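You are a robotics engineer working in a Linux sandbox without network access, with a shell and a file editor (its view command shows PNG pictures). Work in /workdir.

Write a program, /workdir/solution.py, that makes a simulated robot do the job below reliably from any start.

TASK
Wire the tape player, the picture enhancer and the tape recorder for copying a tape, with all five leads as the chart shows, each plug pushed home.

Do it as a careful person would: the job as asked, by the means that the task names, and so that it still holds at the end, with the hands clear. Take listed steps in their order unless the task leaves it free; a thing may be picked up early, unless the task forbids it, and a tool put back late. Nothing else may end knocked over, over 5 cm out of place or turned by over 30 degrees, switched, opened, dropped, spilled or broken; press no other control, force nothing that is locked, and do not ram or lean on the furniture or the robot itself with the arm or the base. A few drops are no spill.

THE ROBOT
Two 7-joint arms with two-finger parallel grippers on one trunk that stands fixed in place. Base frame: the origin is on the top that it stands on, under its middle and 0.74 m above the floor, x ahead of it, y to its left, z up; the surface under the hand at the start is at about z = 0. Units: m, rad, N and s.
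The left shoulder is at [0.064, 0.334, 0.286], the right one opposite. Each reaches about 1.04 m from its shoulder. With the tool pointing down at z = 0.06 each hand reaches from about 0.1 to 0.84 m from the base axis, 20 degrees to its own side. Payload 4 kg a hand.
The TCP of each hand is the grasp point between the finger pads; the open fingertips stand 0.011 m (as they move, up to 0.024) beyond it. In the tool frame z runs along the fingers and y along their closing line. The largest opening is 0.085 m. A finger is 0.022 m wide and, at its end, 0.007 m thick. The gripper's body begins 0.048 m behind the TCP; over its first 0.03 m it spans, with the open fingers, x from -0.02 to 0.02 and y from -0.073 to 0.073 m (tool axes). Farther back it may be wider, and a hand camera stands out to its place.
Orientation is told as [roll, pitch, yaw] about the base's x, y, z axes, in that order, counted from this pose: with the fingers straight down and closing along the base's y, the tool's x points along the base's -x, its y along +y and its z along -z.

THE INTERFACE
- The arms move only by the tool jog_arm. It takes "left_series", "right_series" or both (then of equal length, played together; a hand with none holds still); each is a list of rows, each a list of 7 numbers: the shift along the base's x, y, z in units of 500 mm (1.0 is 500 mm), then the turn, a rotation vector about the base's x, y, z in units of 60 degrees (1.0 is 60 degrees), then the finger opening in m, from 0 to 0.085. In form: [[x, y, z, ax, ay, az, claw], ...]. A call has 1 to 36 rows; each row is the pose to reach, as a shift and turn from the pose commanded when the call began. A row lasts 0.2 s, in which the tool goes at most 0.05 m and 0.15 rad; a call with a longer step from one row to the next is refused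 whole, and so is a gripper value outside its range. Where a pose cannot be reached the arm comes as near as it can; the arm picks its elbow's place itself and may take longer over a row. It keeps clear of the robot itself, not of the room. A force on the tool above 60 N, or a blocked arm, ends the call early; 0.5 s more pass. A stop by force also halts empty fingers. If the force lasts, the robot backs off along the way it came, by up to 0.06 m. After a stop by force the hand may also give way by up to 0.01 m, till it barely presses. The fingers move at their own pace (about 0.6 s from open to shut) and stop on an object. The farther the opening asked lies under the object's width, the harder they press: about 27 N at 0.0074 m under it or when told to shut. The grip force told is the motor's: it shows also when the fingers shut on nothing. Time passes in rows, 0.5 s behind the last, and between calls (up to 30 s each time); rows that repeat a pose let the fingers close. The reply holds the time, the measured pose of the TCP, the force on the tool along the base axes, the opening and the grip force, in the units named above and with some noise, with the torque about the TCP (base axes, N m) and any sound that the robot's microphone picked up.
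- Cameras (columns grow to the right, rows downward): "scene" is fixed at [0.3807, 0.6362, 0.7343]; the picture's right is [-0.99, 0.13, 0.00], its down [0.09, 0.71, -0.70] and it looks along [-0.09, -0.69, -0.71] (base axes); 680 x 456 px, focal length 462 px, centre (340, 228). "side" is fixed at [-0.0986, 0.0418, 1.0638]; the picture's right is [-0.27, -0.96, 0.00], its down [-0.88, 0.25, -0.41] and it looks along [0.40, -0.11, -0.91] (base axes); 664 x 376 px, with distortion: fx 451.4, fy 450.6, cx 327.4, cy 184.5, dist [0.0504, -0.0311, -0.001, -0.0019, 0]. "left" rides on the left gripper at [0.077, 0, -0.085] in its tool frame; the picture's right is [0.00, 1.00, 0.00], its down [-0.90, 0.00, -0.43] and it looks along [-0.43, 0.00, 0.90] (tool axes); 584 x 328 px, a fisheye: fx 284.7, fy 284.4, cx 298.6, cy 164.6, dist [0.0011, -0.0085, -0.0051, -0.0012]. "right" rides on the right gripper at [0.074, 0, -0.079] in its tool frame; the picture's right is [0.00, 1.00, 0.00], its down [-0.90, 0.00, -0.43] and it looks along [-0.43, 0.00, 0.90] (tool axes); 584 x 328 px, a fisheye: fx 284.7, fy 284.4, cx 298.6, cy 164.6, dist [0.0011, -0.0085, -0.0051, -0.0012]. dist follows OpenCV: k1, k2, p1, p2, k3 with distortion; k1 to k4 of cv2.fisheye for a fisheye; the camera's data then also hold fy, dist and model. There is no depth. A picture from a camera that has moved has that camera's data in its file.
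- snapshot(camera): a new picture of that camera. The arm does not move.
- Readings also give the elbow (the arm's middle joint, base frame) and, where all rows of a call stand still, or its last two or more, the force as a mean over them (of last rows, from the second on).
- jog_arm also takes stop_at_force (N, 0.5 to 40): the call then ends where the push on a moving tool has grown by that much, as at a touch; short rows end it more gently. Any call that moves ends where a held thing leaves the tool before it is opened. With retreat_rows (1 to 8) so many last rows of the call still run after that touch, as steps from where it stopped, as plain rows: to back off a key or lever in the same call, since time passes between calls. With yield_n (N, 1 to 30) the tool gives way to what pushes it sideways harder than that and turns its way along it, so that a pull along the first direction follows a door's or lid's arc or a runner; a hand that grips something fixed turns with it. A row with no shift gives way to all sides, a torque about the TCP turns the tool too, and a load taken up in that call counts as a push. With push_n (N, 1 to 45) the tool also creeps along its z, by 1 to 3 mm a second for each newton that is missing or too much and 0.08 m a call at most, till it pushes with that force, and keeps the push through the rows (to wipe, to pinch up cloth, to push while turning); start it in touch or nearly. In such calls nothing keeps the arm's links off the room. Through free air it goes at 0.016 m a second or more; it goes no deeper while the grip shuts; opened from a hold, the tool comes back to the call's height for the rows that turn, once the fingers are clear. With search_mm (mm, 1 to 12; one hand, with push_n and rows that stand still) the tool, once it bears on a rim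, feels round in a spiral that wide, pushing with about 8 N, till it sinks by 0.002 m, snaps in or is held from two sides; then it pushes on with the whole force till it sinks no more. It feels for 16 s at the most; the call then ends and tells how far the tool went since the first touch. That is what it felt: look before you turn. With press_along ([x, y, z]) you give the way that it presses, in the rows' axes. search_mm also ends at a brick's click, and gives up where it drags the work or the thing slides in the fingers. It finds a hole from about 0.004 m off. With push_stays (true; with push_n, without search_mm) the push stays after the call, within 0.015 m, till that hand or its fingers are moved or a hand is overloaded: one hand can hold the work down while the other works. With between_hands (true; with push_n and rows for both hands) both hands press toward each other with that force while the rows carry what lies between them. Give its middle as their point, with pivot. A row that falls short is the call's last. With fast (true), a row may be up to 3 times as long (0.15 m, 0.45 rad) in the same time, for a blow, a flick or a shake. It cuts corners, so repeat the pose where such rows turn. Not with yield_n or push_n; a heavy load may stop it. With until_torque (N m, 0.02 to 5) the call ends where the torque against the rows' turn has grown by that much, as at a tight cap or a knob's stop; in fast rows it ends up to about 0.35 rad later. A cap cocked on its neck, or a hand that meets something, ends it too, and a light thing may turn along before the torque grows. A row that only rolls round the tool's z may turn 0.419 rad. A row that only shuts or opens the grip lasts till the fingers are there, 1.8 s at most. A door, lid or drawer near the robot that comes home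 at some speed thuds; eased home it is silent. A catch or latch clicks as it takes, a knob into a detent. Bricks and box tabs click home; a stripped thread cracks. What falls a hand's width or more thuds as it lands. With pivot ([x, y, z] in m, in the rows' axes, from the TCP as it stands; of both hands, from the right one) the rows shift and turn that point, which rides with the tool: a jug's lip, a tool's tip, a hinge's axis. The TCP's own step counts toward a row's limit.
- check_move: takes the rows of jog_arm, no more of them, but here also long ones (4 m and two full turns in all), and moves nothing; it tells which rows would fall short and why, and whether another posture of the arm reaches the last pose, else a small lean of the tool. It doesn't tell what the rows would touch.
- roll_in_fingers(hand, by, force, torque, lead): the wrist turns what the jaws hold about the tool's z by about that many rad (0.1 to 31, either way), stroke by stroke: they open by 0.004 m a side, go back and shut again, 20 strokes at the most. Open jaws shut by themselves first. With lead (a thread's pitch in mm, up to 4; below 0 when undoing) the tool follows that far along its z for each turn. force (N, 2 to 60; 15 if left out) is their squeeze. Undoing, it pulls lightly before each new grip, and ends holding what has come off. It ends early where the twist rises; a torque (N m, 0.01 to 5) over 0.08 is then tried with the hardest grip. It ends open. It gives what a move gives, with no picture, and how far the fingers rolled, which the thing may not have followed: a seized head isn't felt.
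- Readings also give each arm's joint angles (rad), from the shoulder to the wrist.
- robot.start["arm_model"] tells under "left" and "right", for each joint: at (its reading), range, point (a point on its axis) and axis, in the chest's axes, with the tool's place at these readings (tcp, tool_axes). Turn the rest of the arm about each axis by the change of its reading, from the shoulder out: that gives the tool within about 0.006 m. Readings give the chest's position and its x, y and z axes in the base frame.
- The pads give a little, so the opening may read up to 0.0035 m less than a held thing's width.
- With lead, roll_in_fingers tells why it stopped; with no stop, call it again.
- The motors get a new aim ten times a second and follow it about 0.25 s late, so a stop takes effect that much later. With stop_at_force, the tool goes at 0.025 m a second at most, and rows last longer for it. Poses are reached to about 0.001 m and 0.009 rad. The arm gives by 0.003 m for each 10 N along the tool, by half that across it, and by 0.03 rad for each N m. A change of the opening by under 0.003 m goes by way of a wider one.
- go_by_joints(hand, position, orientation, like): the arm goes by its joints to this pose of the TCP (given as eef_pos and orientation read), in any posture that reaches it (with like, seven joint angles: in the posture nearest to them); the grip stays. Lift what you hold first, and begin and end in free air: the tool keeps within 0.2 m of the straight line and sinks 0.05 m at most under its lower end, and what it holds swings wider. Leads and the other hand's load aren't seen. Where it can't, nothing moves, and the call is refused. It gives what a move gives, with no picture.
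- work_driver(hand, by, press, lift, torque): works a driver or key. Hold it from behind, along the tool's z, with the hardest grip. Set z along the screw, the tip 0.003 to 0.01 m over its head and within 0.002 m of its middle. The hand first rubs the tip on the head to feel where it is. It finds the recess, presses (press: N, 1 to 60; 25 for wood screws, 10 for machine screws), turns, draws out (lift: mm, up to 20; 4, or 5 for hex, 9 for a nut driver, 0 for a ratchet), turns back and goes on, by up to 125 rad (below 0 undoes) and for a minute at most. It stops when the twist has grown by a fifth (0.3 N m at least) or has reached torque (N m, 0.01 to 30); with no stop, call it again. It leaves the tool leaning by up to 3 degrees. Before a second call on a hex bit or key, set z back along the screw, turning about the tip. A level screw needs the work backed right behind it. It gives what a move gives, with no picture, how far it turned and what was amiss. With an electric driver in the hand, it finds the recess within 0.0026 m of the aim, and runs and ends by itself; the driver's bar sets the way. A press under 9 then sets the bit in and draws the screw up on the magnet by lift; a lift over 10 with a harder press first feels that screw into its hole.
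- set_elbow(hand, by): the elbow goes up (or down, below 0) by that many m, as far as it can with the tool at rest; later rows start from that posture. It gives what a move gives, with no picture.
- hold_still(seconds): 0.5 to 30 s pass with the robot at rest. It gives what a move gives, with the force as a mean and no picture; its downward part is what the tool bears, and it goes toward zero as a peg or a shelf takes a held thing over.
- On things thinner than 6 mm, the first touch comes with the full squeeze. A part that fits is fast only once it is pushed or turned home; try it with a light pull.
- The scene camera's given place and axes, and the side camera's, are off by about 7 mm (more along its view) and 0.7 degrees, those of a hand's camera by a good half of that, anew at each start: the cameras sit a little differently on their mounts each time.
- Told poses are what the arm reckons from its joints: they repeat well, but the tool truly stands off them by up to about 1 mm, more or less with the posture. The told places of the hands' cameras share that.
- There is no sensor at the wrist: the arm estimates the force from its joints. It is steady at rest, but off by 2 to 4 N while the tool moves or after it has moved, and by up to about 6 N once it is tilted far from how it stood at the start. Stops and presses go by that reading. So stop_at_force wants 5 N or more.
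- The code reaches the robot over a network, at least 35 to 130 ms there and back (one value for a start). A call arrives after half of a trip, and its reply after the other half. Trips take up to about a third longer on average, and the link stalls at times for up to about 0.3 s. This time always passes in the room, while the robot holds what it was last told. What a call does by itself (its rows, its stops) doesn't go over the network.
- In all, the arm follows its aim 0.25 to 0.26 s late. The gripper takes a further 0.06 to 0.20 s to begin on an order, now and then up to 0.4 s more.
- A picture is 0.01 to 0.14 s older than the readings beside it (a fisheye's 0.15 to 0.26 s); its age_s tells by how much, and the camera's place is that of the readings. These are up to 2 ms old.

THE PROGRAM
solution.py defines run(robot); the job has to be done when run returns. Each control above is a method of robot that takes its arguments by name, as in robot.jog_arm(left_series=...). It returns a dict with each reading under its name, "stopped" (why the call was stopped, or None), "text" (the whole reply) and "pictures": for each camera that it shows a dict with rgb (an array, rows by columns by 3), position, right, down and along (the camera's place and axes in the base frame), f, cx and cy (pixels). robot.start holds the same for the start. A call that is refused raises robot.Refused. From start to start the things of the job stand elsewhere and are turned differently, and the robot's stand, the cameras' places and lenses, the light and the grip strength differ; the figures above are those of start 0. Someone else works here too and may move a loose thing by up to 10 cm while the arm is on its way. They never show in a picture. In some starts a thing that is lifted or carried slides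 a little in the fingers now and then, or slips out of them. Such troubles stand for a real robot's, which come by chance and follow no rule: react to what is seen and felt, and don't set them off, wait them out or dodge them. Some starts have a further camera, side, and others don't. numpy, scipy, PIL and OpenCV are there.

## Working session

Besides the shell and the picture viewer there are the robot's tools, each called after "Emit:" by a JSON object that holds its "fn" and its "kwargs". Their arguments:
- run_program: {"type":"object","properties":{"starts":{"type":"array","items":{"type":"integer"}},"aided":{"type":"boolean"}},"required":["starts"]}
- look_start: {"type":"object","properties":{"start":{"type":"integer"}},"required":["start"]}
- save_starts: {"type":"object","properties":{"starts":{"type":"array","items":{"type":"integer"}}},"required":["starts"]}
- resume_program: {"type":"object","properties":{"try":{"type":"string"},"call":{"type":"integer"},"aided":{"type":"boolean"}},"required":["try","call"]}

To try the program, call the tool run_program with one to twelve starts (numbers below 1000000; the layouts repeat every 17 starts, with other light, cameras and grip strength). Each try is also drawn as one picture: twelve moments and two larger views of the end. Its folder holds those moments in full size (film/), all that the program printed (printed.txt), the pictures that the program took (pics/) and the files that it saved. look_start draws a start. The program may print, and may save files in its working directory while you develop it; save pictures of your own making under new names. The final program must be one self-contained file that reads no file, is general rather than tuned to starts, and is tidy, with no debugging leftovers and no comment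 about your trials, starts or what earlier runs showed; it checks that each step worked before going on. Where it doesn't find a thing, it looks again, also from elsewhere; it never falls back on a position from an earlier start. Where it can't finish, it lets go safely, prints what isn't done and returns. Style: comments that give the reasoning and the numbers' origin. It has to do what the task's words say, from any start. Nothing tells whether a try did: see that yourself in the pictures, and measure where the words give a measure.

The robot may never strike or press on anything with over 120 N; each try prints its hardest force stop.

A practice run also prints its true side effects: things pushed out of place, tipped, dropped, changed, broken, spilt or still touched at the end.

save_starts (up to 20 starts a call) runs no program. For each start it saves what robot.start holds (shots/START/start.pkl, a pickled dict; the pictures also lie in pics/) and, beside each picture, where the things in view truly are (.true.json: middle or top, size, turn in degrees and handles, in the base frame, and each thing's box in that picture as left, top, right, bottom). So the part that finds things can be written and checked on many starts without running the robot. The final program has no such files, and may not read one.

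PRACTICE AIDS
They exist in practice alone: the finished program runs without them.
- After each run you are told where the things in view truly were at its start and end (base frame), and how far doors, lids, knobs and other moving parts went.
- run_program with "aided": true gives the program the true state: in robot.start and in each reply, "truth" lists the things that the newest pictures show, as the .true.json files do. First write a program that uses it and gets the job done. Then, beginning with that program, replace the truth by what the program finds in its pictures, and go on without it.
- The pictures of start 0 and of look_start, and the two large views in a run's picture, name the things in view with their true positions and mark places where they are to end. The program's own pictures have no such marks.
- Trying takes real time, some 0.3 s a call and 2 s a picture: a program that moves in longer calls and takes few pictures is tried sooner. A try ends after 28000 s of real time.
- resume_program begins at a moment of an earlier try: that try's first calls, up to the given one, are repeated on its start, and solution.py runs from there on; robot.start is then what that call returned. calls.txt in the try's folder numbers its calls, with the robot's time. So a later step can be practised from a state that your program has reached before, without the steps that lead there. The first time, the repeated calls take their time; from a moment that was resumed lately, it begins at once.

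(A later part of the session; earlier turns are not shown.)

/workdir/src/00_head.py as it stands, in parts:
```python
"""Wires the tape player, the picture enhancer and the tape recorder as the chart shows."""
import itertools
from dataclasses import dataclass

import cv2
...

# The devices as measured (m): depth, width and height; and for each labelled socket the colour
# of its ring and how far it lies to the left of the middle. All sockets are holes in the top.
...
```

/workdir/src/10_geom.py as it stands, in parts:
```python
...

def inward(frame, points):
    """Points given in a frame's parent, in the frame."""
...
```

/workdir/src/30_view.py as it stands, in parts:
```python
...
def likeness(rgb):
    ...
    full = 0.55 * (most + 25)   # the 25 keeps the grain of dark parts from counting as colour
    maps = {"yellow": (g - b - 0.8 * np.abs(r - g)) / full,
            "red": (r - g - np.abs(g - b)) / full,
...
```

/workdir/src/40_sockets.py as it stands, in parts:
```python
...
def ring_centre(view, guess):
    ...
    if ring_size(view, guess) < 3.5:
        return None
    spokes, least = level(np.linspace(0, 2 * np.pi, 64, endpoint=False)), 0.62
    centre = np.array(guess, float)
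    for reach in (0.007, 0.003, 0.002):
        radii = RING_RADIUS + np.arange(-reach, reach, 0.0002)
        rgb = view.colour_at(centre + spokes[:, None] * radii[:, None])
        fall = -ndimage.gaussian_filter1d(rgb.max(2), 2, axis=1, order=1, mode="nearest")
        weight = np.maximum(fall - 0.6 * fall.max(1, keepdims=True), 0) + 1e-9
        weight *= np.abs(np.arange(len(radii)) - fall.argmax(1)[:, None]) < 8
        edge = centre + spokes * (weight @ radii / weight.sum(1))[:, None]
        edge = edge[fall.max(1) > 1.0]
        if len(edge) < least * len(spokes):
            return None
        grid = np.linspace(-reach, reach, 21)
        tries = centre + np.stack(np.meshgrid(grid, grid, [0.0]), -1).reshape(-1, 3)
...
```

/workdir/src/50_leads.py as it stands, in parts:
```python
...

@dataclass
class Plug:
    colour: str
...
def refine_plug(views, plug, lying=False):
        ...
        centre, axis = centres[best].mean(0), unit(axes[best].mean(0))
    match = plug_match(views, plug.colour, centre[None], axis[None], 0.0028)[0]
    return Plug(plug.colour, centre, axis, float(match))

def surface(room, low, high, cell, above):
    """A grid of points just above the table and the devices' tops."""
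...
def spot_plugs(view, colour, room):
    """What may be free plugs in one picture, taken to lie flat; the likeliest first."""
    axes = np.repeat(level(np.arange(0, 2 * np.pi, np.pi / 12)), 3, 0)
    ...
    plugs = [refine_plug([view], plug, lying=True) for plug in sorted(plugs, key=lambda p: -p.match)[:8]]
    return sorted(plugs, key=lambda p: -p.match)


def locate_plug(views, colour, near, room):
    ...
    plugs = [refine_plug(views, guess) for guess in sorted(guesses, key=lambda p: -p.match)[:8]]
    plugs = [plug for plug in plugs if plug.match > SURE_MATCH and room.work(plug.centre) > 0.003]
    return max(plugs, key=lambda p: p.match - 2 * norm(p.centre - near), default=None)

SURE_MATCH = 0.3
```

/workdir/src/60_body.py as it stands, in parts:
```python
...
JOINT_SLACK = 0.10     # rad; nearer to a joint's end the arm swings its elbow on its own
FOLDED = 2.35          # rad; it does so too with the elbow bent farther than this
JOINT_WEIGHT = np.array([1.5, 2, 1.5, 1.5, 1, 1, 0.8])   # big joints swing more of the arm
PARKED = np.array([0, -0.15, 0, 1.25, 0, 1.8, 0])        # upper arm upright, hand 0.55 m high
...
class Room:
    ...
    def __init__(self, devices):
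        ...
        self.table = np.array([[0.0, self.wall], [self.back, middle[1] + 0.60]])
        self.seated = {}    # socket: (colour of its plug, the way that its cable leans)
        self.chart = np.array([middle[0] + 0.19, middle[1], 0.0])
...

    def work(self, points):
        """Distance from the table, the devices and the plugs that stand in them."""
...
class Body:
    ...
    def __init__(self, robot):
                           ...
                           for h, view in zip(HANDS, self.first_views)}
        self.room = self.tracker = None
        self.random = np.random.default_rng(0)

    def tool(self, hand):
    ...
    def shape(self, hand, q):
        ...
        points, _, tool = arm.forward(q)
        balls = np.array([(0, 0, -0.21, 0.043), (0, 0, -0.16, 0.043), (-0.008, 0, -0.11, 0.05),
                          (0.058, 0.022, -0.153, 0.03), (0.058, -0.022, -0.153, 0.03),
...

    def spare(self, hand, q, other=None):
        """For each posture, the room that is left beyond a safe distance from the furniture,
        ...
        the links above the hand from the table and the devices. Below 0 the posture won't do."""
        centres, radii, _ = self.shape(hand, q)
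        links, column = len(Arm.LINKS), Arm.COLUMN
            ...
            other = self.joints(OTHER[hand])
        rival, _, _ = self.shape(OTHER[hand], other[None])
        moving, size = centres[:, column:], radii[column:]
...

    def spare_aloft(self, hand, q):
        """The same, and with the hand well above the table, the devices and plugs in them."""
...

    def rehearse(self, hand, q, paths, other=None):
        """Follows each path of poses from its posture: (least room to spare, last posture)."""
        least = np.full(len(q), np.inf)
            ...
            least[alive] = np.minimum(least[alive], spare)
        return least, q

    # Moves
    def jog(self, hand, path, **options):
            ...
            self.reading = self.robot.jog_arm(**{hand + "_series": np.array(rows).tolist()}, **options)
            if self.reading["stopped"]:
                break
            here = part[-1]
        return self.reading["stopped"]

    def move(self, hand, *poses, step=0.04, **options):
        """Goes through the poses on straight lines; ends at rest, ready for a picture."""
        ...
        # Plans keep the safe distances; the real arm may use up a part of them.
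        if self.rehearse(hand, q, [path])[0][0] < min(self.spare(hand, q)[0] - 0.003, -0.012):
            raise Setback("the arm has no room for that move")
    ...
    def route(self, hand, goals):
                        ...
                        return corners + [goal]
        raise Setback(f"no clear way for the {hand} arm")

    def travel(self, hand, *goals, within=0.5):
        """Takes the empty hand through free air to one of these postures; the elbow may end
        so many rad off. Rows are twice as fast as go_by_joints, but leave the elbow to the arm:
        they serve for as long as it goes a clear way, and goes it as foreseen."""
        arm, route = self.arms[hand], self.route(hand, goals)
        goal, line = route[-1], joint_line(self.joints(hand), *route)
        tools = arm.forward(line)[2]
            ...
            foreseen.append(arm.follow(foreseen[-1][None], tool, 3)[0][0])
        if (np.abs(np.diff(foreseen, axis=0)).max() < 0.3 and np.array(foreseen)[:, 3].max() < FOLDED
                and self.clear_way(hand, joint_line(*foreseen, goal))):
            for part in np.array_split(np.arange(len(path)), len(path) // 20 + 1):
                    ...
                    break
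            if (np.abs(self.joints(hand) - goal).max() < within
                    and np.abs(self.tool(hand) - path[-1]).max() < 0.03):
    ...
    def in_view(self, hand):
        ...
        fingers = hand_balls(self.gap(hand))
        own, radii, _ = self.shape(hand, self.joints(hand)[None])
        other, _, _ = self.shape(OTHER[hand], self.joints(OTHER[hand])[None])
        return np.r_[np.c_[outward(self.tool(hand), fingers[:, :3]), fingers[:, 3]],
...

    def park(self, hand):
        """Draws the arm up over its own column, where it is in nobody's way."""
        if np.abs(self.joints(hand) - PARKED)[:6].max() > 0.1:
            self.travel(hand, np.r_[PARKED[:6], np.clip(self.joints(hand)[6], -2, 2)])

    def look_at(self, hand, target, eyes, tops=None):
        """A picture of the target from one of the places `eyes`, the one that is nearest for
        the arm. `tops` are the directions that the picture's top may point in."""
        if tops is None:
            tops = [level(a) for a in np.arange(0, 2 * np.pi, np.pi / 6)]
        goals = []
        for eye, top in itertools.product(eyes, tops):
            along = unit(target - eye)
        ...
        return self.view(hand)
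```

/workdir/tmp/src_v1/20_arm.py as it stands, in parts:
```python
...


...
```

View /workdir/tmp/a.png

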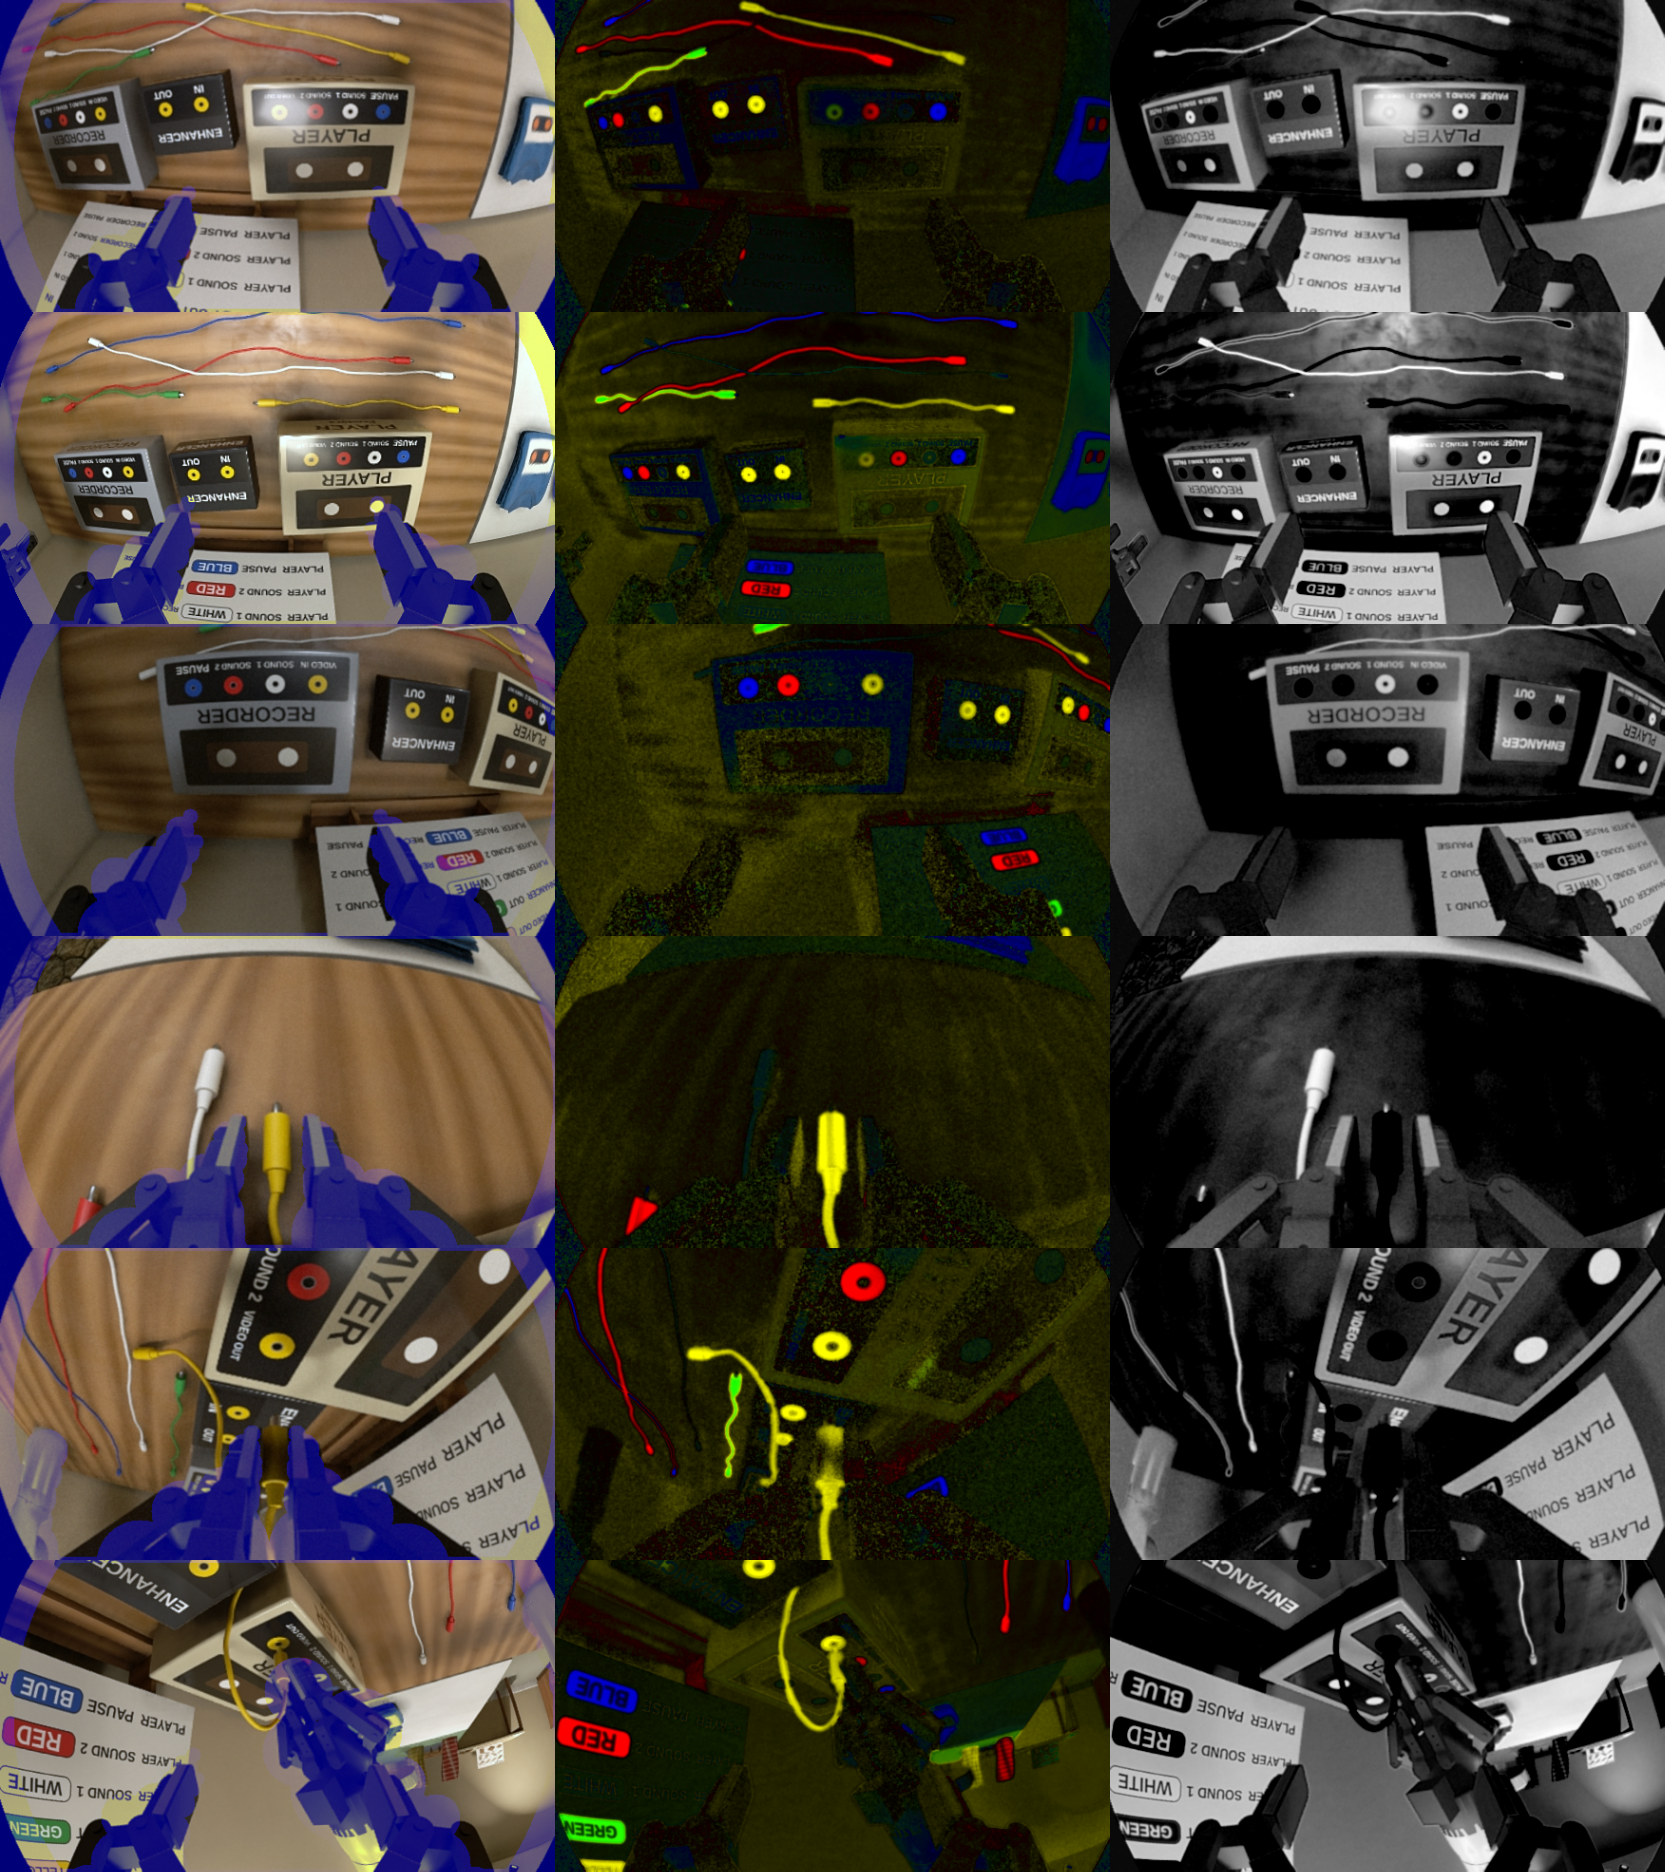

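```bash
cd /workdir && python3 - <<'E'
from ed import *
sub('30','''(g - b - 0.8 * np.abs(r - g)) / full,''','''(g - b - np.maximum(0.5 * (r - g), 2 * (g - r))) / full - 0.2,''')
sub('20','''        balls += [(0.0, sy * 0.022, -0.072, 0.024),            # palm''','''        balls += [(0.0, sy * (gap / 2 + 0.0035), 0.0203, 0.0037),   # middle of the fingertip
                  (0.0, sy * 0.022, -0.072, 0.024),            # palm''')
sub('20','PAD_THICK = 0.007\n','')
sub('20','def hand_balls(gap):','@functools.cache\ndef hand_balls(gap):')
sub('00','import itertools','import functools\nimport itertools')
sub('20','''        self.points = outward''','''        self.high[3] = 2.45   # the arm shuns the last of its elbow's range
        self.points = outward''')
sub('60','''FOLDED = 2.35          # rad; it does so too with the elbow bent farther than this
''','')
sub('60','''        if (np.abs(np.diff(foreseen, axis=0)).max() < 0.3 and np.array(foreseen)[:, 3].max() < FOLDED
                and self.clear_way(hand, joint_line(*foreseen, goal))):''','''        if np.abs(np.diff(foreseen, axis=0)).max() < 0.3 and self.clear_way(hand, joint_line(*foreseen, goal)):''')
sub('50','''

SURE_MATCH = 0.3
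''','')
sub('50','''@dataclass
class Plug:''','''LEAST_MATCH = 0.3      # a plug in plain view reaches 0.5 to 0.85, rings and print under 0.25


@dataclass
class Plug:''')
between('50','    match = plug_match(views, plug.colour, centre[None]','def surface','''    plug = Plug(plug.colour, centre, axis)
    # Rings and print can make up a part of the outline, but do not fill its whole length.
    filled = np.mean([np.percentile(view.like(plug.colour, plug.point(np.linspace(0.002, 0.042, 21))), 25)
                      for view in views])
    plug.match = min(plug_match(views, plug.colour, centre[None], axis[None], 0.0028)[0], 1.2 * filled)
    return plug


''')
sub('50','SURE_MATCH and room.work(plug.centre) > 0.003]','LEAST_MATCH and room.work(plug.centre) > 0.003]')
sub('50','''    return sorted(plugs, key=lambda p: -p.match)
''','''    return [plug for plug in plugs if plug.match > 0.6 * LEAST_MATCH
            and not room.behind_seated_plug(view.eye, plug.centre, colour)]
''')
sub('50','taken to lie flat; the likeliest first.','taken to lie flat.')
s=open('src/50_leads.py').read().rstrip('\n')+'''


def settled(plug, room):
    """The plug as lying flat, if it is within the fit's errors of that."""
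    height = room.support(plug.centre) + BARREL_RADIUS
    if abs(plug.axis[2]) < 0.05 and plug.centre[2] < height + 0.0025:
        return Plug(plug.colour, np.r_[plug.centre[:2], height], unit(plug.axis * [1, 1, 0]), plug.match)
    # Tilted, it lies no lower than on an edge of its barrel.
    height += BARREL_LENGTH / 2 * abs(plug.axis[2]) - BARREL_RADIUS * (1 - norm(plug.axis[:2]))
    return Plug(plug.colour, np.r_[plug.centre[:2], max(plug.centre[2], height)], plug.axis, plug.match)


CABLE_STEP = 0.006


def trace_cable(views, plug, room):
    """Points along the cable from the plug on, up to 0.2 m, as far as two pictures show it.
    Many ways are followed at once, so that one gets past a crossing."""
    random = np.random.default_rng(0)
    ways, merits = plug.point([PLUG_LENGTH - CABLE_STEP, PLUG_LENGTH])[None], np.zeros((1, 2))
    for _ in range(34):
        ways, merits = (np.repeat(a, 1500 // len(a), 0) for a in (ways, merits))
        before = unit(ways[:, -1] - ways[:, -2])
        points = ways[:, -1] + CABLE_STEP * unit(before + 0.25 * random.normal(size=before.shape))
        points[:, 2] = np.maximum(points[:, 2], room.support(points) + CABLE_RADIUS)
        shown = np.array([view.shows(points) & ~room.hides(view.eye, points) for view in views])
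        like = np.where(shown, [view.like(plug.colour, points) for view in views], 1).min(0)
        bend = norm((points - ways[:, -1]) / CABLE_STEP - before)
        gain = like * (shown.sum(0) >= 2) - 0.4 - 0.8 * bend ** 2 - 0.5 * points[:, 2]
        order = np.argsort(-(merits[:, -1] + gain))
        best = order[np.sort(np.unique(np.round(points[order] / 0.0015), axis=0, return_index=True)[1])[:50]]
        ways = np.concatenate([ways, points[:, None]], 1)[best]
        merits = np.c_[merits, merits[:, -1] + gain][best]
    return ways[0, 1:max(1, merits[0].argmax()) + 1]


class Ground:
    """What else lies on the table and on the devices round a plug."""

    CELL = 0.0015

    def __init__(self, views, plug, room):
        self.points = surface(room, plug.centre - 0.27, plug.centre + 0.27, self.CELL, CABLE_RADIUS)
        on_table = self.points[..., 2] < 0.01
        taken, known = np.ones_like(on_table), np.zeros_like(on_table)
        for view in views:
            pixels = view.project(self.points)
            shown = (sample(view.free, pixels) > 0.5) & ~room.hides(view.eye, self.points)
            # At a lead's edges its colour and the table's mix into those of other leads.
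            apart = cv2.dilate(view.maps[plug.colour], np.ones((5, 5))) < 0.6
            tops = {colour: sample(like * (apart | (like > 0.7)), pixels) for colour, like in view.maps.items()}
            # Glare is white too, but wider than a plug; so is the print on the devices.
            tops["white"] = on_table * cv2.morphologyEx(tops["white"], cv2.MORPH_TOPHAT, np.ones((13, 13)))
            del tops[plug.colour]
            taken &= (np.maximum.reduce(list(tops.values())) > 0.4) | ~shown
            known |= shown
        sockets = np.any([norm(self.points - room.socket(socket)) < RING_RADIUS + 0.002
                          for pair in CHART.values() for socket in pair], 0)
        rims = on_table != ndimage.minimum_filter(on_table, 3)
        self.free = ndimage.distance_transform_edt(~(taken | sockets | rims)) * self.CELL

        # The other leads as balls: what is wide is as high. One that lies across the plug
        # slopes down from its top.
        leads = taken & known & ~sockets
        radii = np.clip(ndimage.distance_transform_edt(leads)[leads] * self.CELL - 0.0005, 0.0015, BARREL_RADIUS)
        centres = self.points[leads] + np.outer(np.maximum(radii - CABLE_RADIUS, 0), EZ)
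        across = centres[segment_distance(centres[:, :2], *plug.point([0.002, 0.03])[:, :2]) < 0.003]
        if len(across) > 2:
            centres[:, 2] += np.maximum(0.013 - 0.3 * cKDTree(across).query(centres)[0], 0)
        self.leads = np.r_[np.c_[centres, radii], [[0, 0, -1, 0]]]
        self.tree = cKDTree(self.leads[:, :3])

    def distance(self, points):
        """Distance from the other leads."""
        distance, index = self.tree.query(points)
        return distance - self.leads[index, 3]

    def freedom(self, points):
        """How far round each point the surface is flat, empty and seen to be so."""
        cells = (points[..., :2] - self.points[0, 0, :2]) / self.CELL
        return sample(self.free.astype(np.float32), cells[..., ::-1])


def height_in_socket(view, colour, foot):
    """How far above its seat a plug stands in a socket; None if none shows there."""
    heights = np.arange(-0.003, 0.012, 0.0005)
    centres, axes = foot + np.outer(heights + BARREL_LENGTH / 2, EZ), np.tile(-EZ, (len(heights), 1))
    if np.median(view.like(colour, foot + np.outer(np.linspace(0.015, 0.04, 9), EZ))) < 0.35:
        return None
    return heights[plug_match([view], colour, centres, axes, 0.0012).argmax()]
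'''
open('src/50_leads.py','w').write(s)

sub('60','''    def work(self, points):''','''    def hides(self, eye, points):
        """Whether a device stands between the eye and each point."""
        hidden = np.zeros(np.shape(points)[:-1], bool)
        for device, share in itertools.product(self.devices.values(), (0.5, 1)):
            way = (share * device.size[2] - points[..., 2]) / (eye[2] - points[..., 2])
            hidden |= (way > 0) & device.covers(points + way[..., None] * (eye - points))
        return hidden

    def behind_seated_plug(self, eye, point, colour):
        return any(segment_distance(self.socket(socket) + np.outer([0.005, 0.015, 0.025], EZ), eye, point).min() < 0.009
                   for socket in CHART[colour] if socket in self.seated)

    def arches(self, points):
        """Distance from where the cables of seated plugs are likely to be. A cable rises about
        0.065 m over its plug before it bends down; between two plugs, a short one stands as an
        arch and a long one sags."""
        curves = [np.full((4, 3), -1.0)]
        for colour, pair in CHART.items():
            tails = [self.socket(s) + PLUG_LENGTH * EZ for s in pair if s in self.seated]
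            for tail, way in zip(tails, (self.seated[s] for s in pair if s in self.seated)):
                curves.append(tail + np.outer([0, 0.085, 0.085, 0], EZ) + np.outer([0, 0, 0.06, 0.08], way))
            if len(tails) == 2:
                rise = (0.17 if CABLE_LENGTH[colour] < 0.4 else 0.02) * EZ
                curves.append([tails[0], tails[0] + rise, tails[1] + rise, tails[1]])
        t = np.linspace(0, 1, 24)[:, None]
        bezier = [1, 3, 3, 1] * t ** np.arange(4) * (1 - t) ** np.arange(4)[::-1]
        return cKDTree((bezier @ np.array(curves)).reshape(-1, 3)).query(points, distance_upper_bound=0.1)[0].clip(0, 0.1)

    def work(self, points):''')
sub('60','# socket: (colour of its plug, the way that its cable leans)','# the sockets with a plug in them, and the way that its cable leans')
between('60','    def spare_aloft','    def rehearse','''    def headroom(self, tools):
        """How much more than a safe height hands at these poses have over the work."""
        centres = carried(tools, HAND_HULL[:, :3])
        return (np.minimum(self.room.work(centres) - 0.04, self.room.arches(centres) - 0.02) - HAND_HULL[:, 3]).min(-1)

    def spare_aloft(self, hand, q, other=None):
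        return np.minimum(self.spare(hand, q, other), self.headroom(self.arms[hand].forward(q)[2]))

    def clearance(self, tools, balls):
        """For hands at these poses, with their fine shape: the least distance from the work,
        and how deep they reach into the arches. The fingertips may come down onto a surface,
        so they count as 4 mm higher than they are."""
        centres = carried(tools, balls[:, :3])
        centres[..., 2] += 0.004 * (balls[:, 2] > 0.005)
        return ((self.room.work(centres) - balls[:, 3]).min(-1),
                np.maximum(balls[:, 3] + 0.005 - self.room.arches(centres), 0).max(-1))

''')
between('60','        balls = np.array([(0, 0, -0.21','    def spare(self','''        return (np.concatenate([arm.link_centres(points), carried(tool, HAND_HULL[:, :3])], 1),
                np.r_[arm.radii, HAND_HULL[:, 3]])

''')
s=open('src/60_body.py').read()
s=s.replace('centres, radii, _ = self.shape','centres, radii = self.shape').replace('rival, _, _ = self.shape','rival, _ = self.shape').replace('own, radii, _ = self.shape','own, radii = self.shape').replace('other, _, _ = self.shape','other, _ = self.shape')
open('src/60_body.py','w').write(s)
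sub('20','''class Arm:''','''# The same, coarsely, for keeping well away from things.
HAND_HULL = np.array([(0, 0, -0.21, 0.043), (0, 0, -0.16, 0.043), (-0.008, 0, -0.11, 0.05),
                      (0.058, 0.022, -0.153, 0.03), (0.058, -0.022, -0.153, 0.03),
                      (0.08, 0, -0.097, 0.027), (0, 0.04, -0.06, 0.035), (0, -0.04, -0.06, 0.035),
                      (0, 0, -0.005, 0.03)])


class Arm:''')
sub('10','''def inward(''','''def carried(frames, points):
    """The same for many frames at once."""
    frames = np.asarray(frames)
    return frames[..., None, :3, 3] + points @ np.swapaxes(frames[..., :3, :3], -1, -2)


def inward(''')
sub('60','''        self.room = self.tracker = None
''','''        self.room = self.tracker = None
        self.sounds = []
''')
sub('60','''            if self.reading["stopped"]:
                break
            here''','''            self.sounds += re.findall(r"\\b(?:snap|pop)\\b", " ".join(re.findall(r"heard:.*", self.reading["text"])))
            if self.reading["stopped"]:
                break
            here''')
sub('00','import itertools\n','import itertools\nimport re\n')
sub('60','*poses, step=0.04, **options','*poses, step=0.045, **options')
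sub('60','''    def travel(self, hand, *goals, within=0.5):
        """Takes the empty hand through free air to one of these postures; the elbow may end
        so many rad off. Rows are twice as fast as go_by_joints, but leave the elbow to the arm:
        they serve for as long as it goes a clear way, and goes it as foreseen."""
        arm, route = self.arms[hand], self.route(hand, goals)
''','''    def travel(self, hand, route):
        """Takes the empty hand along a route. Rows are twice as fast as go_by_joints, but leave
        the elbow to the arm: they serve for as long as it goes a clear way, as foreseen."""
        arm = self.arms[hand]
''')
sub('60','.max() < within','.max() < 0.6')
sub('60','''        raise Setback(f"no clear way for the {hand} arm")

''','''        return None

    def reach(self, hand, *goals):
        """Goes to one of these postures; the other arm makes way if it has to."""
        free = [goal for goal in goals if self.spare(hand, goal[None])[0] > -0.002]
        route = self.route(hand, free)
        if route is None or len(route) > 1:
            self.park(OTHER[hand])
            route = self.route(hand, goals)
        if route is None:
            raise Setback(f"no clear way for the {hand} arm")
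        self.travel(hand, route)

''')
between('60','    def park(self',None,'''    def park(self, hand):
        """Draws the arm up over its own column, where it is in nobody's way, if it can."""
        if np.abs(self.joints(hand) - PARKED)[:6].max() > 0.1:
            goal = np.r_[PARKED[:6], np.clip(self.joints(hand)[6], -2, 2)]
            route = self.route(hand, [goal])
            if route and np.abs(self.tool(hand) - self.arms[hand].forward(goal[None])[2][0])[:3, 2:].max() > 0.03:
                self.travel(hand, route)

    def look_at(self, hand, target, eyes, tops=level(np.arange(0, 2 * np.pi, np.pi / 6))):
        """A picture of the target from one of the places `eyes`, the one that is nearest for
        the arm; None if it reaches none. `tops` are the ways that the picture's top may point."""
        goals, arm, now = [], self.arms[hand], self.joints(hand)
        for eye, top in itertools.product(eyes, tops):
            along = unit(target - eye)
            right = unit(np.cross(along, top))
            # The fingers hide the picture's foot, so the target is put above its middle.
            axes = np.c_[right, np.cross(along, right), along] @ turn(-0.17 * EX)
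            goals.append(pose(eye, axes) @ np.linalg.inv(self.mount(hand)))
        goals = [goal for goal, spare in zip(goals, self.headroom(np.reshape(goals, (-1, 4, 4)))) if spare > 0.003]
        if not goals:
            return None
        q, left = arm.follow(np.tile(now, (len(goals), 1)), np.array(goals), 14)
        q = q[(left < 1e-3) & (self.spare(hand, q, PARKED) > 0.01)]
        if len(q) < 3:
            q = np.r_[q, arm.postures(goals)[1]]
            q = q[self.spare(hand, q, PARKED) > 0.005]
        if not len(q):
            return None
        self.reach(hand, *q[np.argsort(norm((q - now) * JOINT_WEIGHT))[:6]])
        self.jog(hand, [self.tool(hand)])   # a picture is up to 0.26 s old
        return self.view(hand)
''')
E
cat > src/70_plan.py <<'E'


# ---------------------------------------------------------------------------------------------
# Planning a carry
# ---------------------------------------------------------------------------------------------
# A plug lies flat and has to go in upright. So the fingers shut across it with the hand leaning
# back over the cable; a quarter turn forward then stands it on its pin, with the hand still
# above the device. What is held has a frame: x along the lead toward the pin, z toward the hand.
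# Choices are ranked by costs, scaled so that 1 is a marked drawback.

GRIP_STATION = 0.0195   # behind the barrel's face; the pads then clear the device by 4 mm
HOVER = 0.012           # of the pin's tip over the device
LEAST_CLEARANCE = 0.003


def hold(lean, depth, reverse=False):
    """The tool's pose in the frame of what it holds. It leans toward the cable by `lean`, and
    the pads' lowest corner reaches `depth` past the lead's axis. The camera is on the pin's
    side unless `reverse`."""
    sin, cos = np.sin(abs(lean)), np.cos(lean)
    # The pads touch the lead from `first` to `last`, counted from that corner.
    first = -depth * sin / cos
    last = min(depth * cos / max(sin, 1e-6), 2 * PAD_HALF * cos + (depth - 2 * PAD_HALF * sin) * sin / cos)
    last = depth * cos / sin if depth < 2 * PAD_HALF * sin else last
    way = 1 if lean >= 0 else -1
    x, z = np.array([cos, 0, way * sin]), np.array([way * sin, 0, -cos])
    tcp = np.array([-way * (first + last) / 2, 0, -depth]) + way * PAD_HALF * x - PAD_END * z
    return aligned(tcp, -x if reverse else x, z)


@dataclass(eq=False)
class Grasp:
    frame: np.ndarray     # of the lead, once the shutting fingers have turned it straight
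    hold: np.ndarray
    station: float        # how far along the lead from the barrel's face
    gap: float            # of the fingers as they come down
    kind: tuple           # grasps of a kind are alike for the arm
    cost: float

    @property
    def tool(self):
        return self.frame @ self.hold

    @property
    def width(self):
        return 2 * (BARREL_RADIUS if self.station < BARREL_LENGTH else CABLE_RADIUS)


@dataclass(eq=False)
class Carry:
    grasp: Grasp
    end: np.ndarray       # the frame that the lead is brought to
    cost: float
    way_in: list = None   # the tool's poses: aloft, just over the lead, and at it
    way: list = None      # ... from the lift to just over the end
    way_out: list = None  # ... and from the end back aloft
    hand: str = None
    posture: np.ndarray = None

    @property
    def path(self):
        return steps_through(self.way_in + self.way + self.way_out)


class Planner:
    """Finds the ways in which one plug, as just seen, can be carried."""

    def __init__(self, body, plug, cable, ground, whim):
        self.body, self.room = body, body.room
        self.plug, self.cable, self.ground = plug, cable, ground
        self.whim = whim   # a random part of the costs, so that a failure is not just repeated

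    def grasps(self, stations, leans, skews, reversals):
        """The grasps that have room, the best of each kind. Skewed ones fit in nearer to a
        device; the flat pads turn the light plug straight as they shut."""
        found = []
        for (station, point, along), roll in itertools.product(stations, np.radians(np.arange(-150, 181, 30))):
            radius = BARREL_RADIUS if station < BARREL_LENGTH else CABLE_RADIUS
            frame = aligned(point, along, EZ + 0.001 * EX) @ pose(0, turn(roll * EX))
            aloft = self.room.work(point) > radius + 0.003
            if roll and not aloft:
                continue
            depths = {radius - 0.0004: 0.0} | ({radius + 0.003: -0.2} if aloft else {})
            for lean, skew, reverse, depth in itertools.product(np.radians(leans), np.radians(skews), reversals, depths):
                gap = round(2 * radius + 0.010 + 0.022 * abs(np.sin(skew)), 3)
                found.append(Grasp(frame @ pose(0, turn(skew * EZ)), hold(lean, depth, reverse), station, gap,
                                   (round(station / 0.05), roll, lean, skew, reverse),
                                   4 * skew ** 2 + depths[depth] + 0.6 * (radius < BARREL_RADIUS) + 8 * station))
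        own = cKDTree(self.cable)
        for gap, width in {(g.gap, g.width) for g in found}:
            group = [g for g in found if (g.gap, g.width) == (gap, width)]
            tools, balls = np.array([g.tool for g in group]), hand_balls(gap)
            clear, arch = self.body.clearance(tools, balls)
            tips = np.concatenate([b[b[:, 2] > -0.005] for b in (balls, hand_balls(width))])
            pinch = (self.ground.distance(carried(tools, tips[:, :3])) - tips[:, 3]).min(1)
            push = np.maximum(balls[:, 3] + CABLE_RADIUS - own.query(carried(tools, balls[:, :3]))[0], 0).max(1)
            costs = (0.6 * ramp(clear, 0.005, LEAST_CLEARANCE) + 25 * arch + 60 * push
                     + 0.5 * ramp(pinch, 0.005, 0) + 4 * ramp(pinch, 0, -0.003))
            for grasp, cost, fits in zip(group, costs, clear > LEAST_CLEARANCE):
                grasp.cost += cost + self.whim * self.body.random.random() if fits else np.inf
        best = {g.kind: g for g in sorted(found, key=lambda g: -g.cost) if np.isfinite(g.cost)}
        return sorted(best.values(), key=lambda g: g.cost)

    def seating(self, socket, limit=3.5):
        """The best carry that ends in the socket, or None."""
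        plug, foot = self.plug, self.room.socket(socket)
        partner = partner_of(socket)
        front, first = -self.room.devices[socket[0]].frame[:3, 0], partner not in self.room.seated
        # The cable bends away from the hand. It should bend toward the lead's other socket,
        # and also toward the front while the other plug still lies there.
        best_side = heading(-unit(self.room.socket(partner) - foot) - 0.5 * first * front)
        sides = np.arange(0, 2 * np.pi, np.pi / 12)
        ends = np.array([aligned(foot + GRIP_STATION * EZ, -EZ, side) for side in level(sides)])
        carries = []
        for grasp in self.grasps([(GRIP_STATION, plug.point(GRIP_STATION), plug.axis)],
                                 (58, 50, 42, 32, 22, 12), (0, -12, 12, -24, 24), (False,))[:30]:
            clear, arch = self.body.clearance(ends @ grasp.hold, hand_balls(READY_GAP))
            # From a hand that is low the camera doesn't see the ring.
            costs = (grasp.cost + 25 * arch + 0.3 * ramp(clear, 0.008, 0.004) + 0.7 * (0.85 - grasp.hold[0, 2])
                     + (0.5 if first else 0.15) * wrap(sides - best_side) ** 2
                     + self.whim * self.body.random.random(len(sides)))
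            carries += [Carry(grasp, end, cost) for end, cost, fits in zip(ends, costs, clear > 0.004)
                        if fits and cost < limit + self.whim]
        # Coming from the front, the plug passes no standing ones, and keeps its mate off the devices.
        over = (PIN_LENGTH[plug.colour] + HOVER) * EZ
        return self.best(carries, lambda carry: [over + (0.09 if first else 0.05) * front, over])

    def shifting(self, socket):
        """The best carry to a place from which the plug can be seated, or None. For this the
        hand may lean any way, and take the cable where the plug is hemmed in."""
        plug, cable = self.plug, self.cable
        stations = [(behind, plug.point(behind), plug.axis) for behind in (0.013, 0.007, GRIP_STATION)]
        for i in range(2, len(cable) - 2, 2):
            point, along = cable[i].copy(), cable[i - 2] - cable[i + 2]
            if point[2] < self.room.support(point) + 0.005:
                point[2], along[2] = self.room.support(point) + CABLE_RADIUS, 0
            stations.append((PLUG_LENGTH + i * CABLE_STEP, point, unit(along)))
        grasps = self.grasps(stations, (0, -25, 25, -50, 50), (0, -25, 25), (False, True))[:60]
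        for centre, axis in self.resting_places(socket) if grasps else []:
            laid = Plug(plug.colour, centre, axis)
            if Planner(self.body, laid, laid.point([0.04, 0.05]), self.ground, 0).seating(socket, 2.0) is None:
                continue
            carries = [Carry(g, aligned(laid.point(g.station) + self.rest_height(g) * EZ, axis, EZ), g.cost)
                       for g in grasps]
            # A plug that hangs from the fingers is set down first, and its cable laid behind it.
            carry = self.best(carries, lambda c: [(0.025 + c.grasp.station) * EZ + 0.5 * (c.grasp.station - 0.013) * axis,
                                                  0.02 * EZ])
            if carry:
                return carry
        return None

    @staticmethod
    def rest_height(grasp):
        """How far above a lying plug's axis this hold ends, with the fingertips just clear."""
        corners = outward(grasp.hold, [(PAD_HALF, 0, PAD_END), (-PAD_HALF, 0, PAD_END)])
        return max(0, -corners[:, 2].min() - BARREL_RADIUS) + 0.001

    def resting_places(self, socket):
        """Free, flat places with room for the hand, that the cable can reach: (centre, axis)."""
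        plug, room, partner = self.plug, self.room, partner_of(socket)
        spots = self.ground.points[::9, ::9].reshape(-1, 3) + (BARREL_RADIUS - CABLE_RADIUS) * EZ
        spots = spots[(self.ground.freedom(spots) > 0.015) & (norm(spots - plug.centre) > 0.01)]
        axes = np.tile(level(np.arange(0, 2 * np.pi, np.pi / 8)), (len(spots), 1))
        centres = np.repeat(spots, 16, 0)
        tails, on_table = centres - 0.025 * axes, centres[:, 2] < 0.02
        if partner in room.seated:
            # The arch takes up about 0.09 m of the cable, and the way down to the table more.
            anchor, reach = room.socket(partner), CABLE_LENGTH[plug.colour] - np.where(on_table, 0.125, 0.09)
        else:
            anchor, reach = self.cable[-1] + 0.1 * unit(self.cable[-1] - plug.centre), 1.0
        pull = (tails - anchor) * [1, 1, 0]
        free = np.minimum.reduce([self.ground.freedom(centres + ahead * axes) for ahead in (0.012, -0.005, -0.02)])
        columns = np.minimum.reduce([norm((centres - arm.points[0])[:, :2]) for arm in self.body.arms.values()])
        frames = np.tile(np.eye(4), (len(axes), 1, 1))
        frames[:, :3, 0], frames[:, :3, 1], frames[:, :3, 3] = axes, np.cross(EZ, axes), centres - 0.0065 * axes
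        costs = (4 * norm(centres - plug.centre) + 0.3 * (1 - axes @ plug.axis) + 1.5 * (1 - (axes * unit(pull)).sum(1))
                 + ramp(free, 0.032, 0.018) + ramp(columns, 0.24, 0.12) + ramp(room.furniture(centres), 0.16, 0.06)
                 + ramp(norm(pull), 0.14, 0.07) + (2.0 if plug.colour == "white" else 0.3) * ~on_table
                 + self.whim * self.body.random.random(len(axes)))
        order = np.argsort(costs)
        order = order[((free > 0.016) & (norm(pull) < reach))[order]][:1200]
        if not len(order):
            return
        # The plug may settle a little off, so the hand needs its room with some to spare.
        balls = hand_balls(READY_GAP + 0.02)
        rooms = [self.body.clearance(frames[order] @ hold(np.radians(lean), -0.01), balls) for lean in (55, 40, 25)]
        costs[order] += np.min([3 * ramp(clear, 0.018, 0) + 25 * arch + 0.2 * i for i, (clear, arch) in enumerate(rooms)], 0)
        for _ in range(8):
            best = order[costs[order].argmin()]
            yield centres[best], axes[best]
            costs += 10 * (norm(centres - centres[best]) + 0.08 * norm(axes - axes[best]) < 0.06)

    def lay_out(self, carry, stops):
        """Works out a carry's poses; False if the hand or the plug has no room on its way.
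        `stops` are the last places that it passes, counted from its end."""
        grasp, body = carry.grasp, self.body

        def aloft(tool):
            raised = [shifted(tool, rise * EZ) for rise in np.arange(0.03, 0.22, 0.03)]
            return raised[np.argmax(np.r_[body.headroom(raised)[:-1] > 0, True])]

        near, last = shifted(grasp.tool, 0.025 * grasp.frame[:3, 2]), carry.end @ grasp.hold
        off = shifted(last, 0.02 * carry.end[:3, 2] - 0.03 * last[:3, 2])
        carry.way_in, carry.way_out = [aloft(near), near, grasp.tool], [last, off, aloft(off)]
        for way, gap in ((carry.way_in, grasp.gap), (carry.way_out, READY_GAP)):
            if body.clearance(steps_through(way, 0.008), hand_balls(gap))[0].min() < LEAST_CLEARANCE:
                return False

        # The lead is tipped the short way and turned about the upright, both at once.
        start, arrival = grasp.frame[:3, 3], carry.end[:3, 3] + stops[0]
        whole = Rotation.from_matrix(carry.end[:3, :3] @ grasp.frame[:3, :3].T)
        spin = wrap(2 * np.arctan2(*whole.as_quat()[2:])) * EZ
        tip = rotvec(turn(-spin) @ whole.as_matrix())
        ahead = np.array([min(grasp.station, GRIP_STATION) + a for a in (0.006, -0.007, -0.02)])
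        held = np.c_[inward(grasp.hold, np.outer(ahead, EX)), [0.006] * 3]
        balls = np.r_[hand_balls(grasp.width), held]
        shares = np.linspace(0, 1, 7)
        for height in np.unique(np.maximum(max(start[2] + 0.025, arrival[2] - 0.02), [0, 0.10, 0.125, 0.17])):
            a, b = np.r_[start[:2], height], np.r_[arrival[:2], max(height, arrival[2])]
            frames = [pose(a + s * (b - a), turn(s * spin) @ turn(s * tip) @ grasp.frame[:3, :3]) for s in shares]
            carry.way = [frame @ grasp.hold for frame in frames + [shifted(carry.end, stops[1])]]
            clear, arch = body.clearance(steps_through(carry.way, 0.012, 0.08), balls)
            if clear.min() > 0.008:
                carry.cost += 10 * arch.max()
                return True
        return False

    def best(self, carries, stops):
        """Of the carries that an arm can make from end to end in one posture, the best."""
        body, postures, best = self.body, {}, None
        carries = sorted(carries, key=lambda c: c.cost)

        def ends(carry):
            return ((carry.grasp.kind, shifted(carry.grasp.tool, 0.05 * EZ)),
                    (tuple(np.round((carry.end @ carry.grasp.hold)[:3] * 25).ravel()), carry.end @ carry.grasp.hold))

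        for first in range(0, len(carries), 16):
            batch = carries[first:first + 16]
            if best and batch[0].cost > best[0] - 0.4:
                break
            laid_out = functools.cache(lambda carry: self.lay_out(carry, stops(carry)))
            for hand, arm in body.arms.items():
                new = {key: tool for carry in batch for key, tool in ends(carry) if (hand, key) not in postures}
                if new:
                    index, q = arm.postures(list(new.values()))
                    fits = body.spare(hand, q, PARKED) > -0.005
                    postures.update({(hand, key): q[fits & (index == i)] for i, key in enumerate(new)})
                tries = [(carry, q) for carry in batch
                         if all(len(postures[hand, key]) for key, _ in ends(carry)) and laid_out(carry)
                         for q in postures[hand, carry.grasp.kind]]
                if not tries:
                    continue
                paths = {carry: carry.path for carry in {carry for carry, _ in tries}}
                q, _ = arm.follow(np.array([q for _, q in tries]), np.array([c.way_in[0] for c, _ in tries]), 4)
                spares = body.rehearse(hand, q, [paths[carry] for carry, _ in tries], PARKED)
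                efforts = norm((q - body.joints(hand)) * JOINT_WEIGHT)
                for (carry, _), posture, spare, effort in zip(tries, q, spares, efforts):
                    cost = carry.cost + 0.08 * effort + 0.6 * ramp(spare, 0.025, 0)
                    if spare > 0 and (best is None or cost < best[0]):
                        best = cost, carry, hand, posture
        if best is None:
            return None
        _, carry, carry.hand, carry.posture = best
        return carry
E
python3 - <<'E'
from ed import *
sub('60','(least room to spare, last posture)','the least room to spare on it')
sub('60','        return least, q\n','        return least\n')
sub('60','self.rehearse(hand, q, [path])[0][0]','self.rehearse(hand, q, [path])[0]')
sub('00','''# The devices as measured''','''LEAD_OF = {socket: colour for colour, pair in CHART.items() for socket in pair}
PARTNER = {a: b for pair in CHART.values() for a, b in (pair, pair[::-1])}

# The devices as measured''')
sub('00','}\n\nLEAD_OF','}\nLEAD_OF')
sub('70','partner_of(socket)','PARTNER[socket]',2)
E
cat > p1.py <<'E'
from lib import *
class G0(Ground):
    def __init__(s,T,plug,room):
        s.points=surface(room,plug.centre-0.27,plug.centre+0.27,s.CELL,CABLE_RADIUS); L=[]
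        for t in T:
            if t['name'].endswith(' lead') and not t['name'].startswith(plug.colour):
                C=np.array(t['corners']); L+=[np.c_[np.linspace(a,b,30),[0.002]*30] for a,b in zip(C,C[1:]) if norm(a-b)<0.15]
        s.leads=np.concatenate(L); s.tree=cKDTree(s.leads[:,:3]); on=s.points[...,2]<0.01
        so=np.any([norm(s.points-room.socket(k))<0.013 for k in PARTNER],0)
        s.free=ndimage.distance_transform_edt(~((s.tree.query(s.points,distance_upper_bound=0.01)[0]<0.003)|so|(on!=ndimage.minimum_filter(on,3))))*s.CELL
def tplugs(T,col):
    C=np.array([t for t in T if t['name']==col+' lead'][0]['corners']); out=[]
    for t in T:
        if t['name']==col+' plug':
            P=np.array(t['centre']); ax=level(np.radians(t['yaw']+90)); c=C[norm(C-P).argmin()]
            if ax@(P-c)<0: ax=-ax
            out.append(Plug(col,P,ax))
    return sorted(out,key=lambda p:-p.centre[1])
def desc(c): return 'none' if c is None else '%s lean %d skew %d rev %d st %.3f side %d cost %.2f'%(c.hand,round(np.degrees(c.grasp.kind[2])),round(np.degrees(c.grasp.kind[3])),c.grasp.kind[4],c.grasp.station,round(np.degrees(heading(c.end[:3,2]+c.end[:3,0]))),c.cost)
ORD=[('enhancer','IN'),('player','VIDEO OUT'),('enhancer','OUT'),('recorder','VIDEO IN'),('player','SOUND 2'),('recorder','SOUND 1'),('player','SOUND 1'),('recorder','SOUND 2'),('player','PAUSE'),('recorder','PAUSE')]
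if __name__=='__main__':
  for s in map(int,sys.argv[1:]):
    b=body(start(s)); T=truth(s)
    for so in ORD:
        col=LEAD_OF[so]; P=tplugs(T,col); way=unit(b.room.socket(PARTNER[so])-b.room.socket(so))
        P=[p for p in P if p.axis[1]*way[1]<0]
        if P:
            p=settled(P[0],b.room); t=time.time()
            pl=Planner(b,p,p.point(0.038+np.arange(20)*0.006)*[1,1,0]+[0,0,p.centre[2]-0.0045],G0(T,p,b.room),0)
            c=pl.seating(so); o='%d %s %s %s %d: %s %.1fs'%(s,col,so[0],p.centre.round(2),np.degrees(heading(p.axis)),desc(c),time.time()-t)
            if c is None:
                c=pl.shifting(so); o+='  SHIFT '+desc(c)+(' to %s'%c.end[:3,3].round(2) if c else '')+' %.1fs'%(time.time()-t)
            print(o,flush=True)
        b.room.seated[so]=way
E
export OMP_NUM_THREADS=1 OPENBLAS_NUM_THREADS=1; (timeout 500 python3 p1.py 0 > tmp/o1 2>&1 &  timeout 500 python3 p1.py 12 > tmp/o2 2>&1; wait); cat tmp/o1 tmp/o2
```

```text
0 yellow enhancer [ 0.27 -0.02  0.01] -87: none 0.3s  SHIFT right lean 25 skew 25 rev 0 st 0.007 side -113 cost 0.83 to [ 0.2  -0.03  0.01] 4.6s
0 yellow player [0.28 0.32 0.01] 92: right lean 42 skew -12 rev 0 st 0.019 side 165 cost 0.75 0.3s
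0 green enhancer [ 0.27 -0.18  0.01] 102: none 0.1s  SHIFT right lean -25 skew 0 rev 1 st 0.007 side 90 cost 0.38 to [ 0.23 -0.04  0.01] 2.0s
0 green recorder [ 0.37 -0.51  0.01] -68: none 0.1s  SHIFT right lean 0 skew 0 rev 0 st 0.007 side -67 cost 0.36 to [ 0.42 -0.37  0.08] 0.6s
0 red player [0.22 0.26 0.01] 148: right lean 22 skew 24 rev 0 st 0.019 side 165 cost 2.77 0.8s
0 white recorder [ 0.2  -0.39  0.01] -97: none 1.0s  SHIFT none 5.3s
0 white player [0.17 0.26 0.01] 91: right lean 58 skew 0 rev 0 st 0.019 side 120 cost 0.20 0.4s
0 red recorder [ 0.16 -0.4   0.01] -97: none 0.7s  SHIFT none 11.9s
0 blue player [0.09 0.23 0.01] 98: right lean 58 skew 12 rev 0 st 0.019 side -165 cost 2.92 2.4s
0 blue recorder [ 0.2  -0.57  0.01] -83: none 0.7s  SHIFT none 5.7s
12 yellow enhancer [0.37 0.05 0.01] -82: right lean 50 skew 12 rev 0 st 0.019 side -75 cost 0.41 0.2s
12 yellow player [0.35 0.4  0.01] 97: left lean 58 skew -12 rev 0 st 0.019 side 90 cost 0.34 0.3s
12 green enhancer [ 0.39 -0.01  0.01] 93: none 0.1s  SHIFT none 0.1s
12 green recorder [ 0.38 -0.35  0.01] -88: none 0.1s  SHIFT left lean 50 skew 25 rev 0 st 0.074 side -90 cost 1.95 to [ 0.34 -0.1   0.01] 1.0s
12 red player [0.26 0.34 0.01] 86: left lean 58 skew 0 rev 0 st 0.019 side 90 cost 0.28 0.6s
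12 white recorder [ 0.32 -0.22  0.01] -88: right lean 58 skew 0 rev 0 st 0.019 side -60 cost 0.17 0.3s
12 white player [0.31 0.44 0.01] 98: left lean 58 skew 0 rev 0 st 0.019 side 105 cost 0.18 0.3s
12 red recorder [ 0.19 -0.32  0.01] -93: left lean 58 skew 0 rev 0 st 0.019 side -165 cost 0.41 1.3s
12 blue player [0.14 0.33 0.01] 102: none 0.6s  SHIFT right lean 50 skew 0 rev 0 st 0.086 side 68 cost 1.29 to [0.27 0.29 0.01] 2.1s
12 blue recorder [ 0.22 -0.46  0.01] -104: right lean 58 skew -12 rev 0 st 0.019 side -105 cost 0.35 1.6s
```

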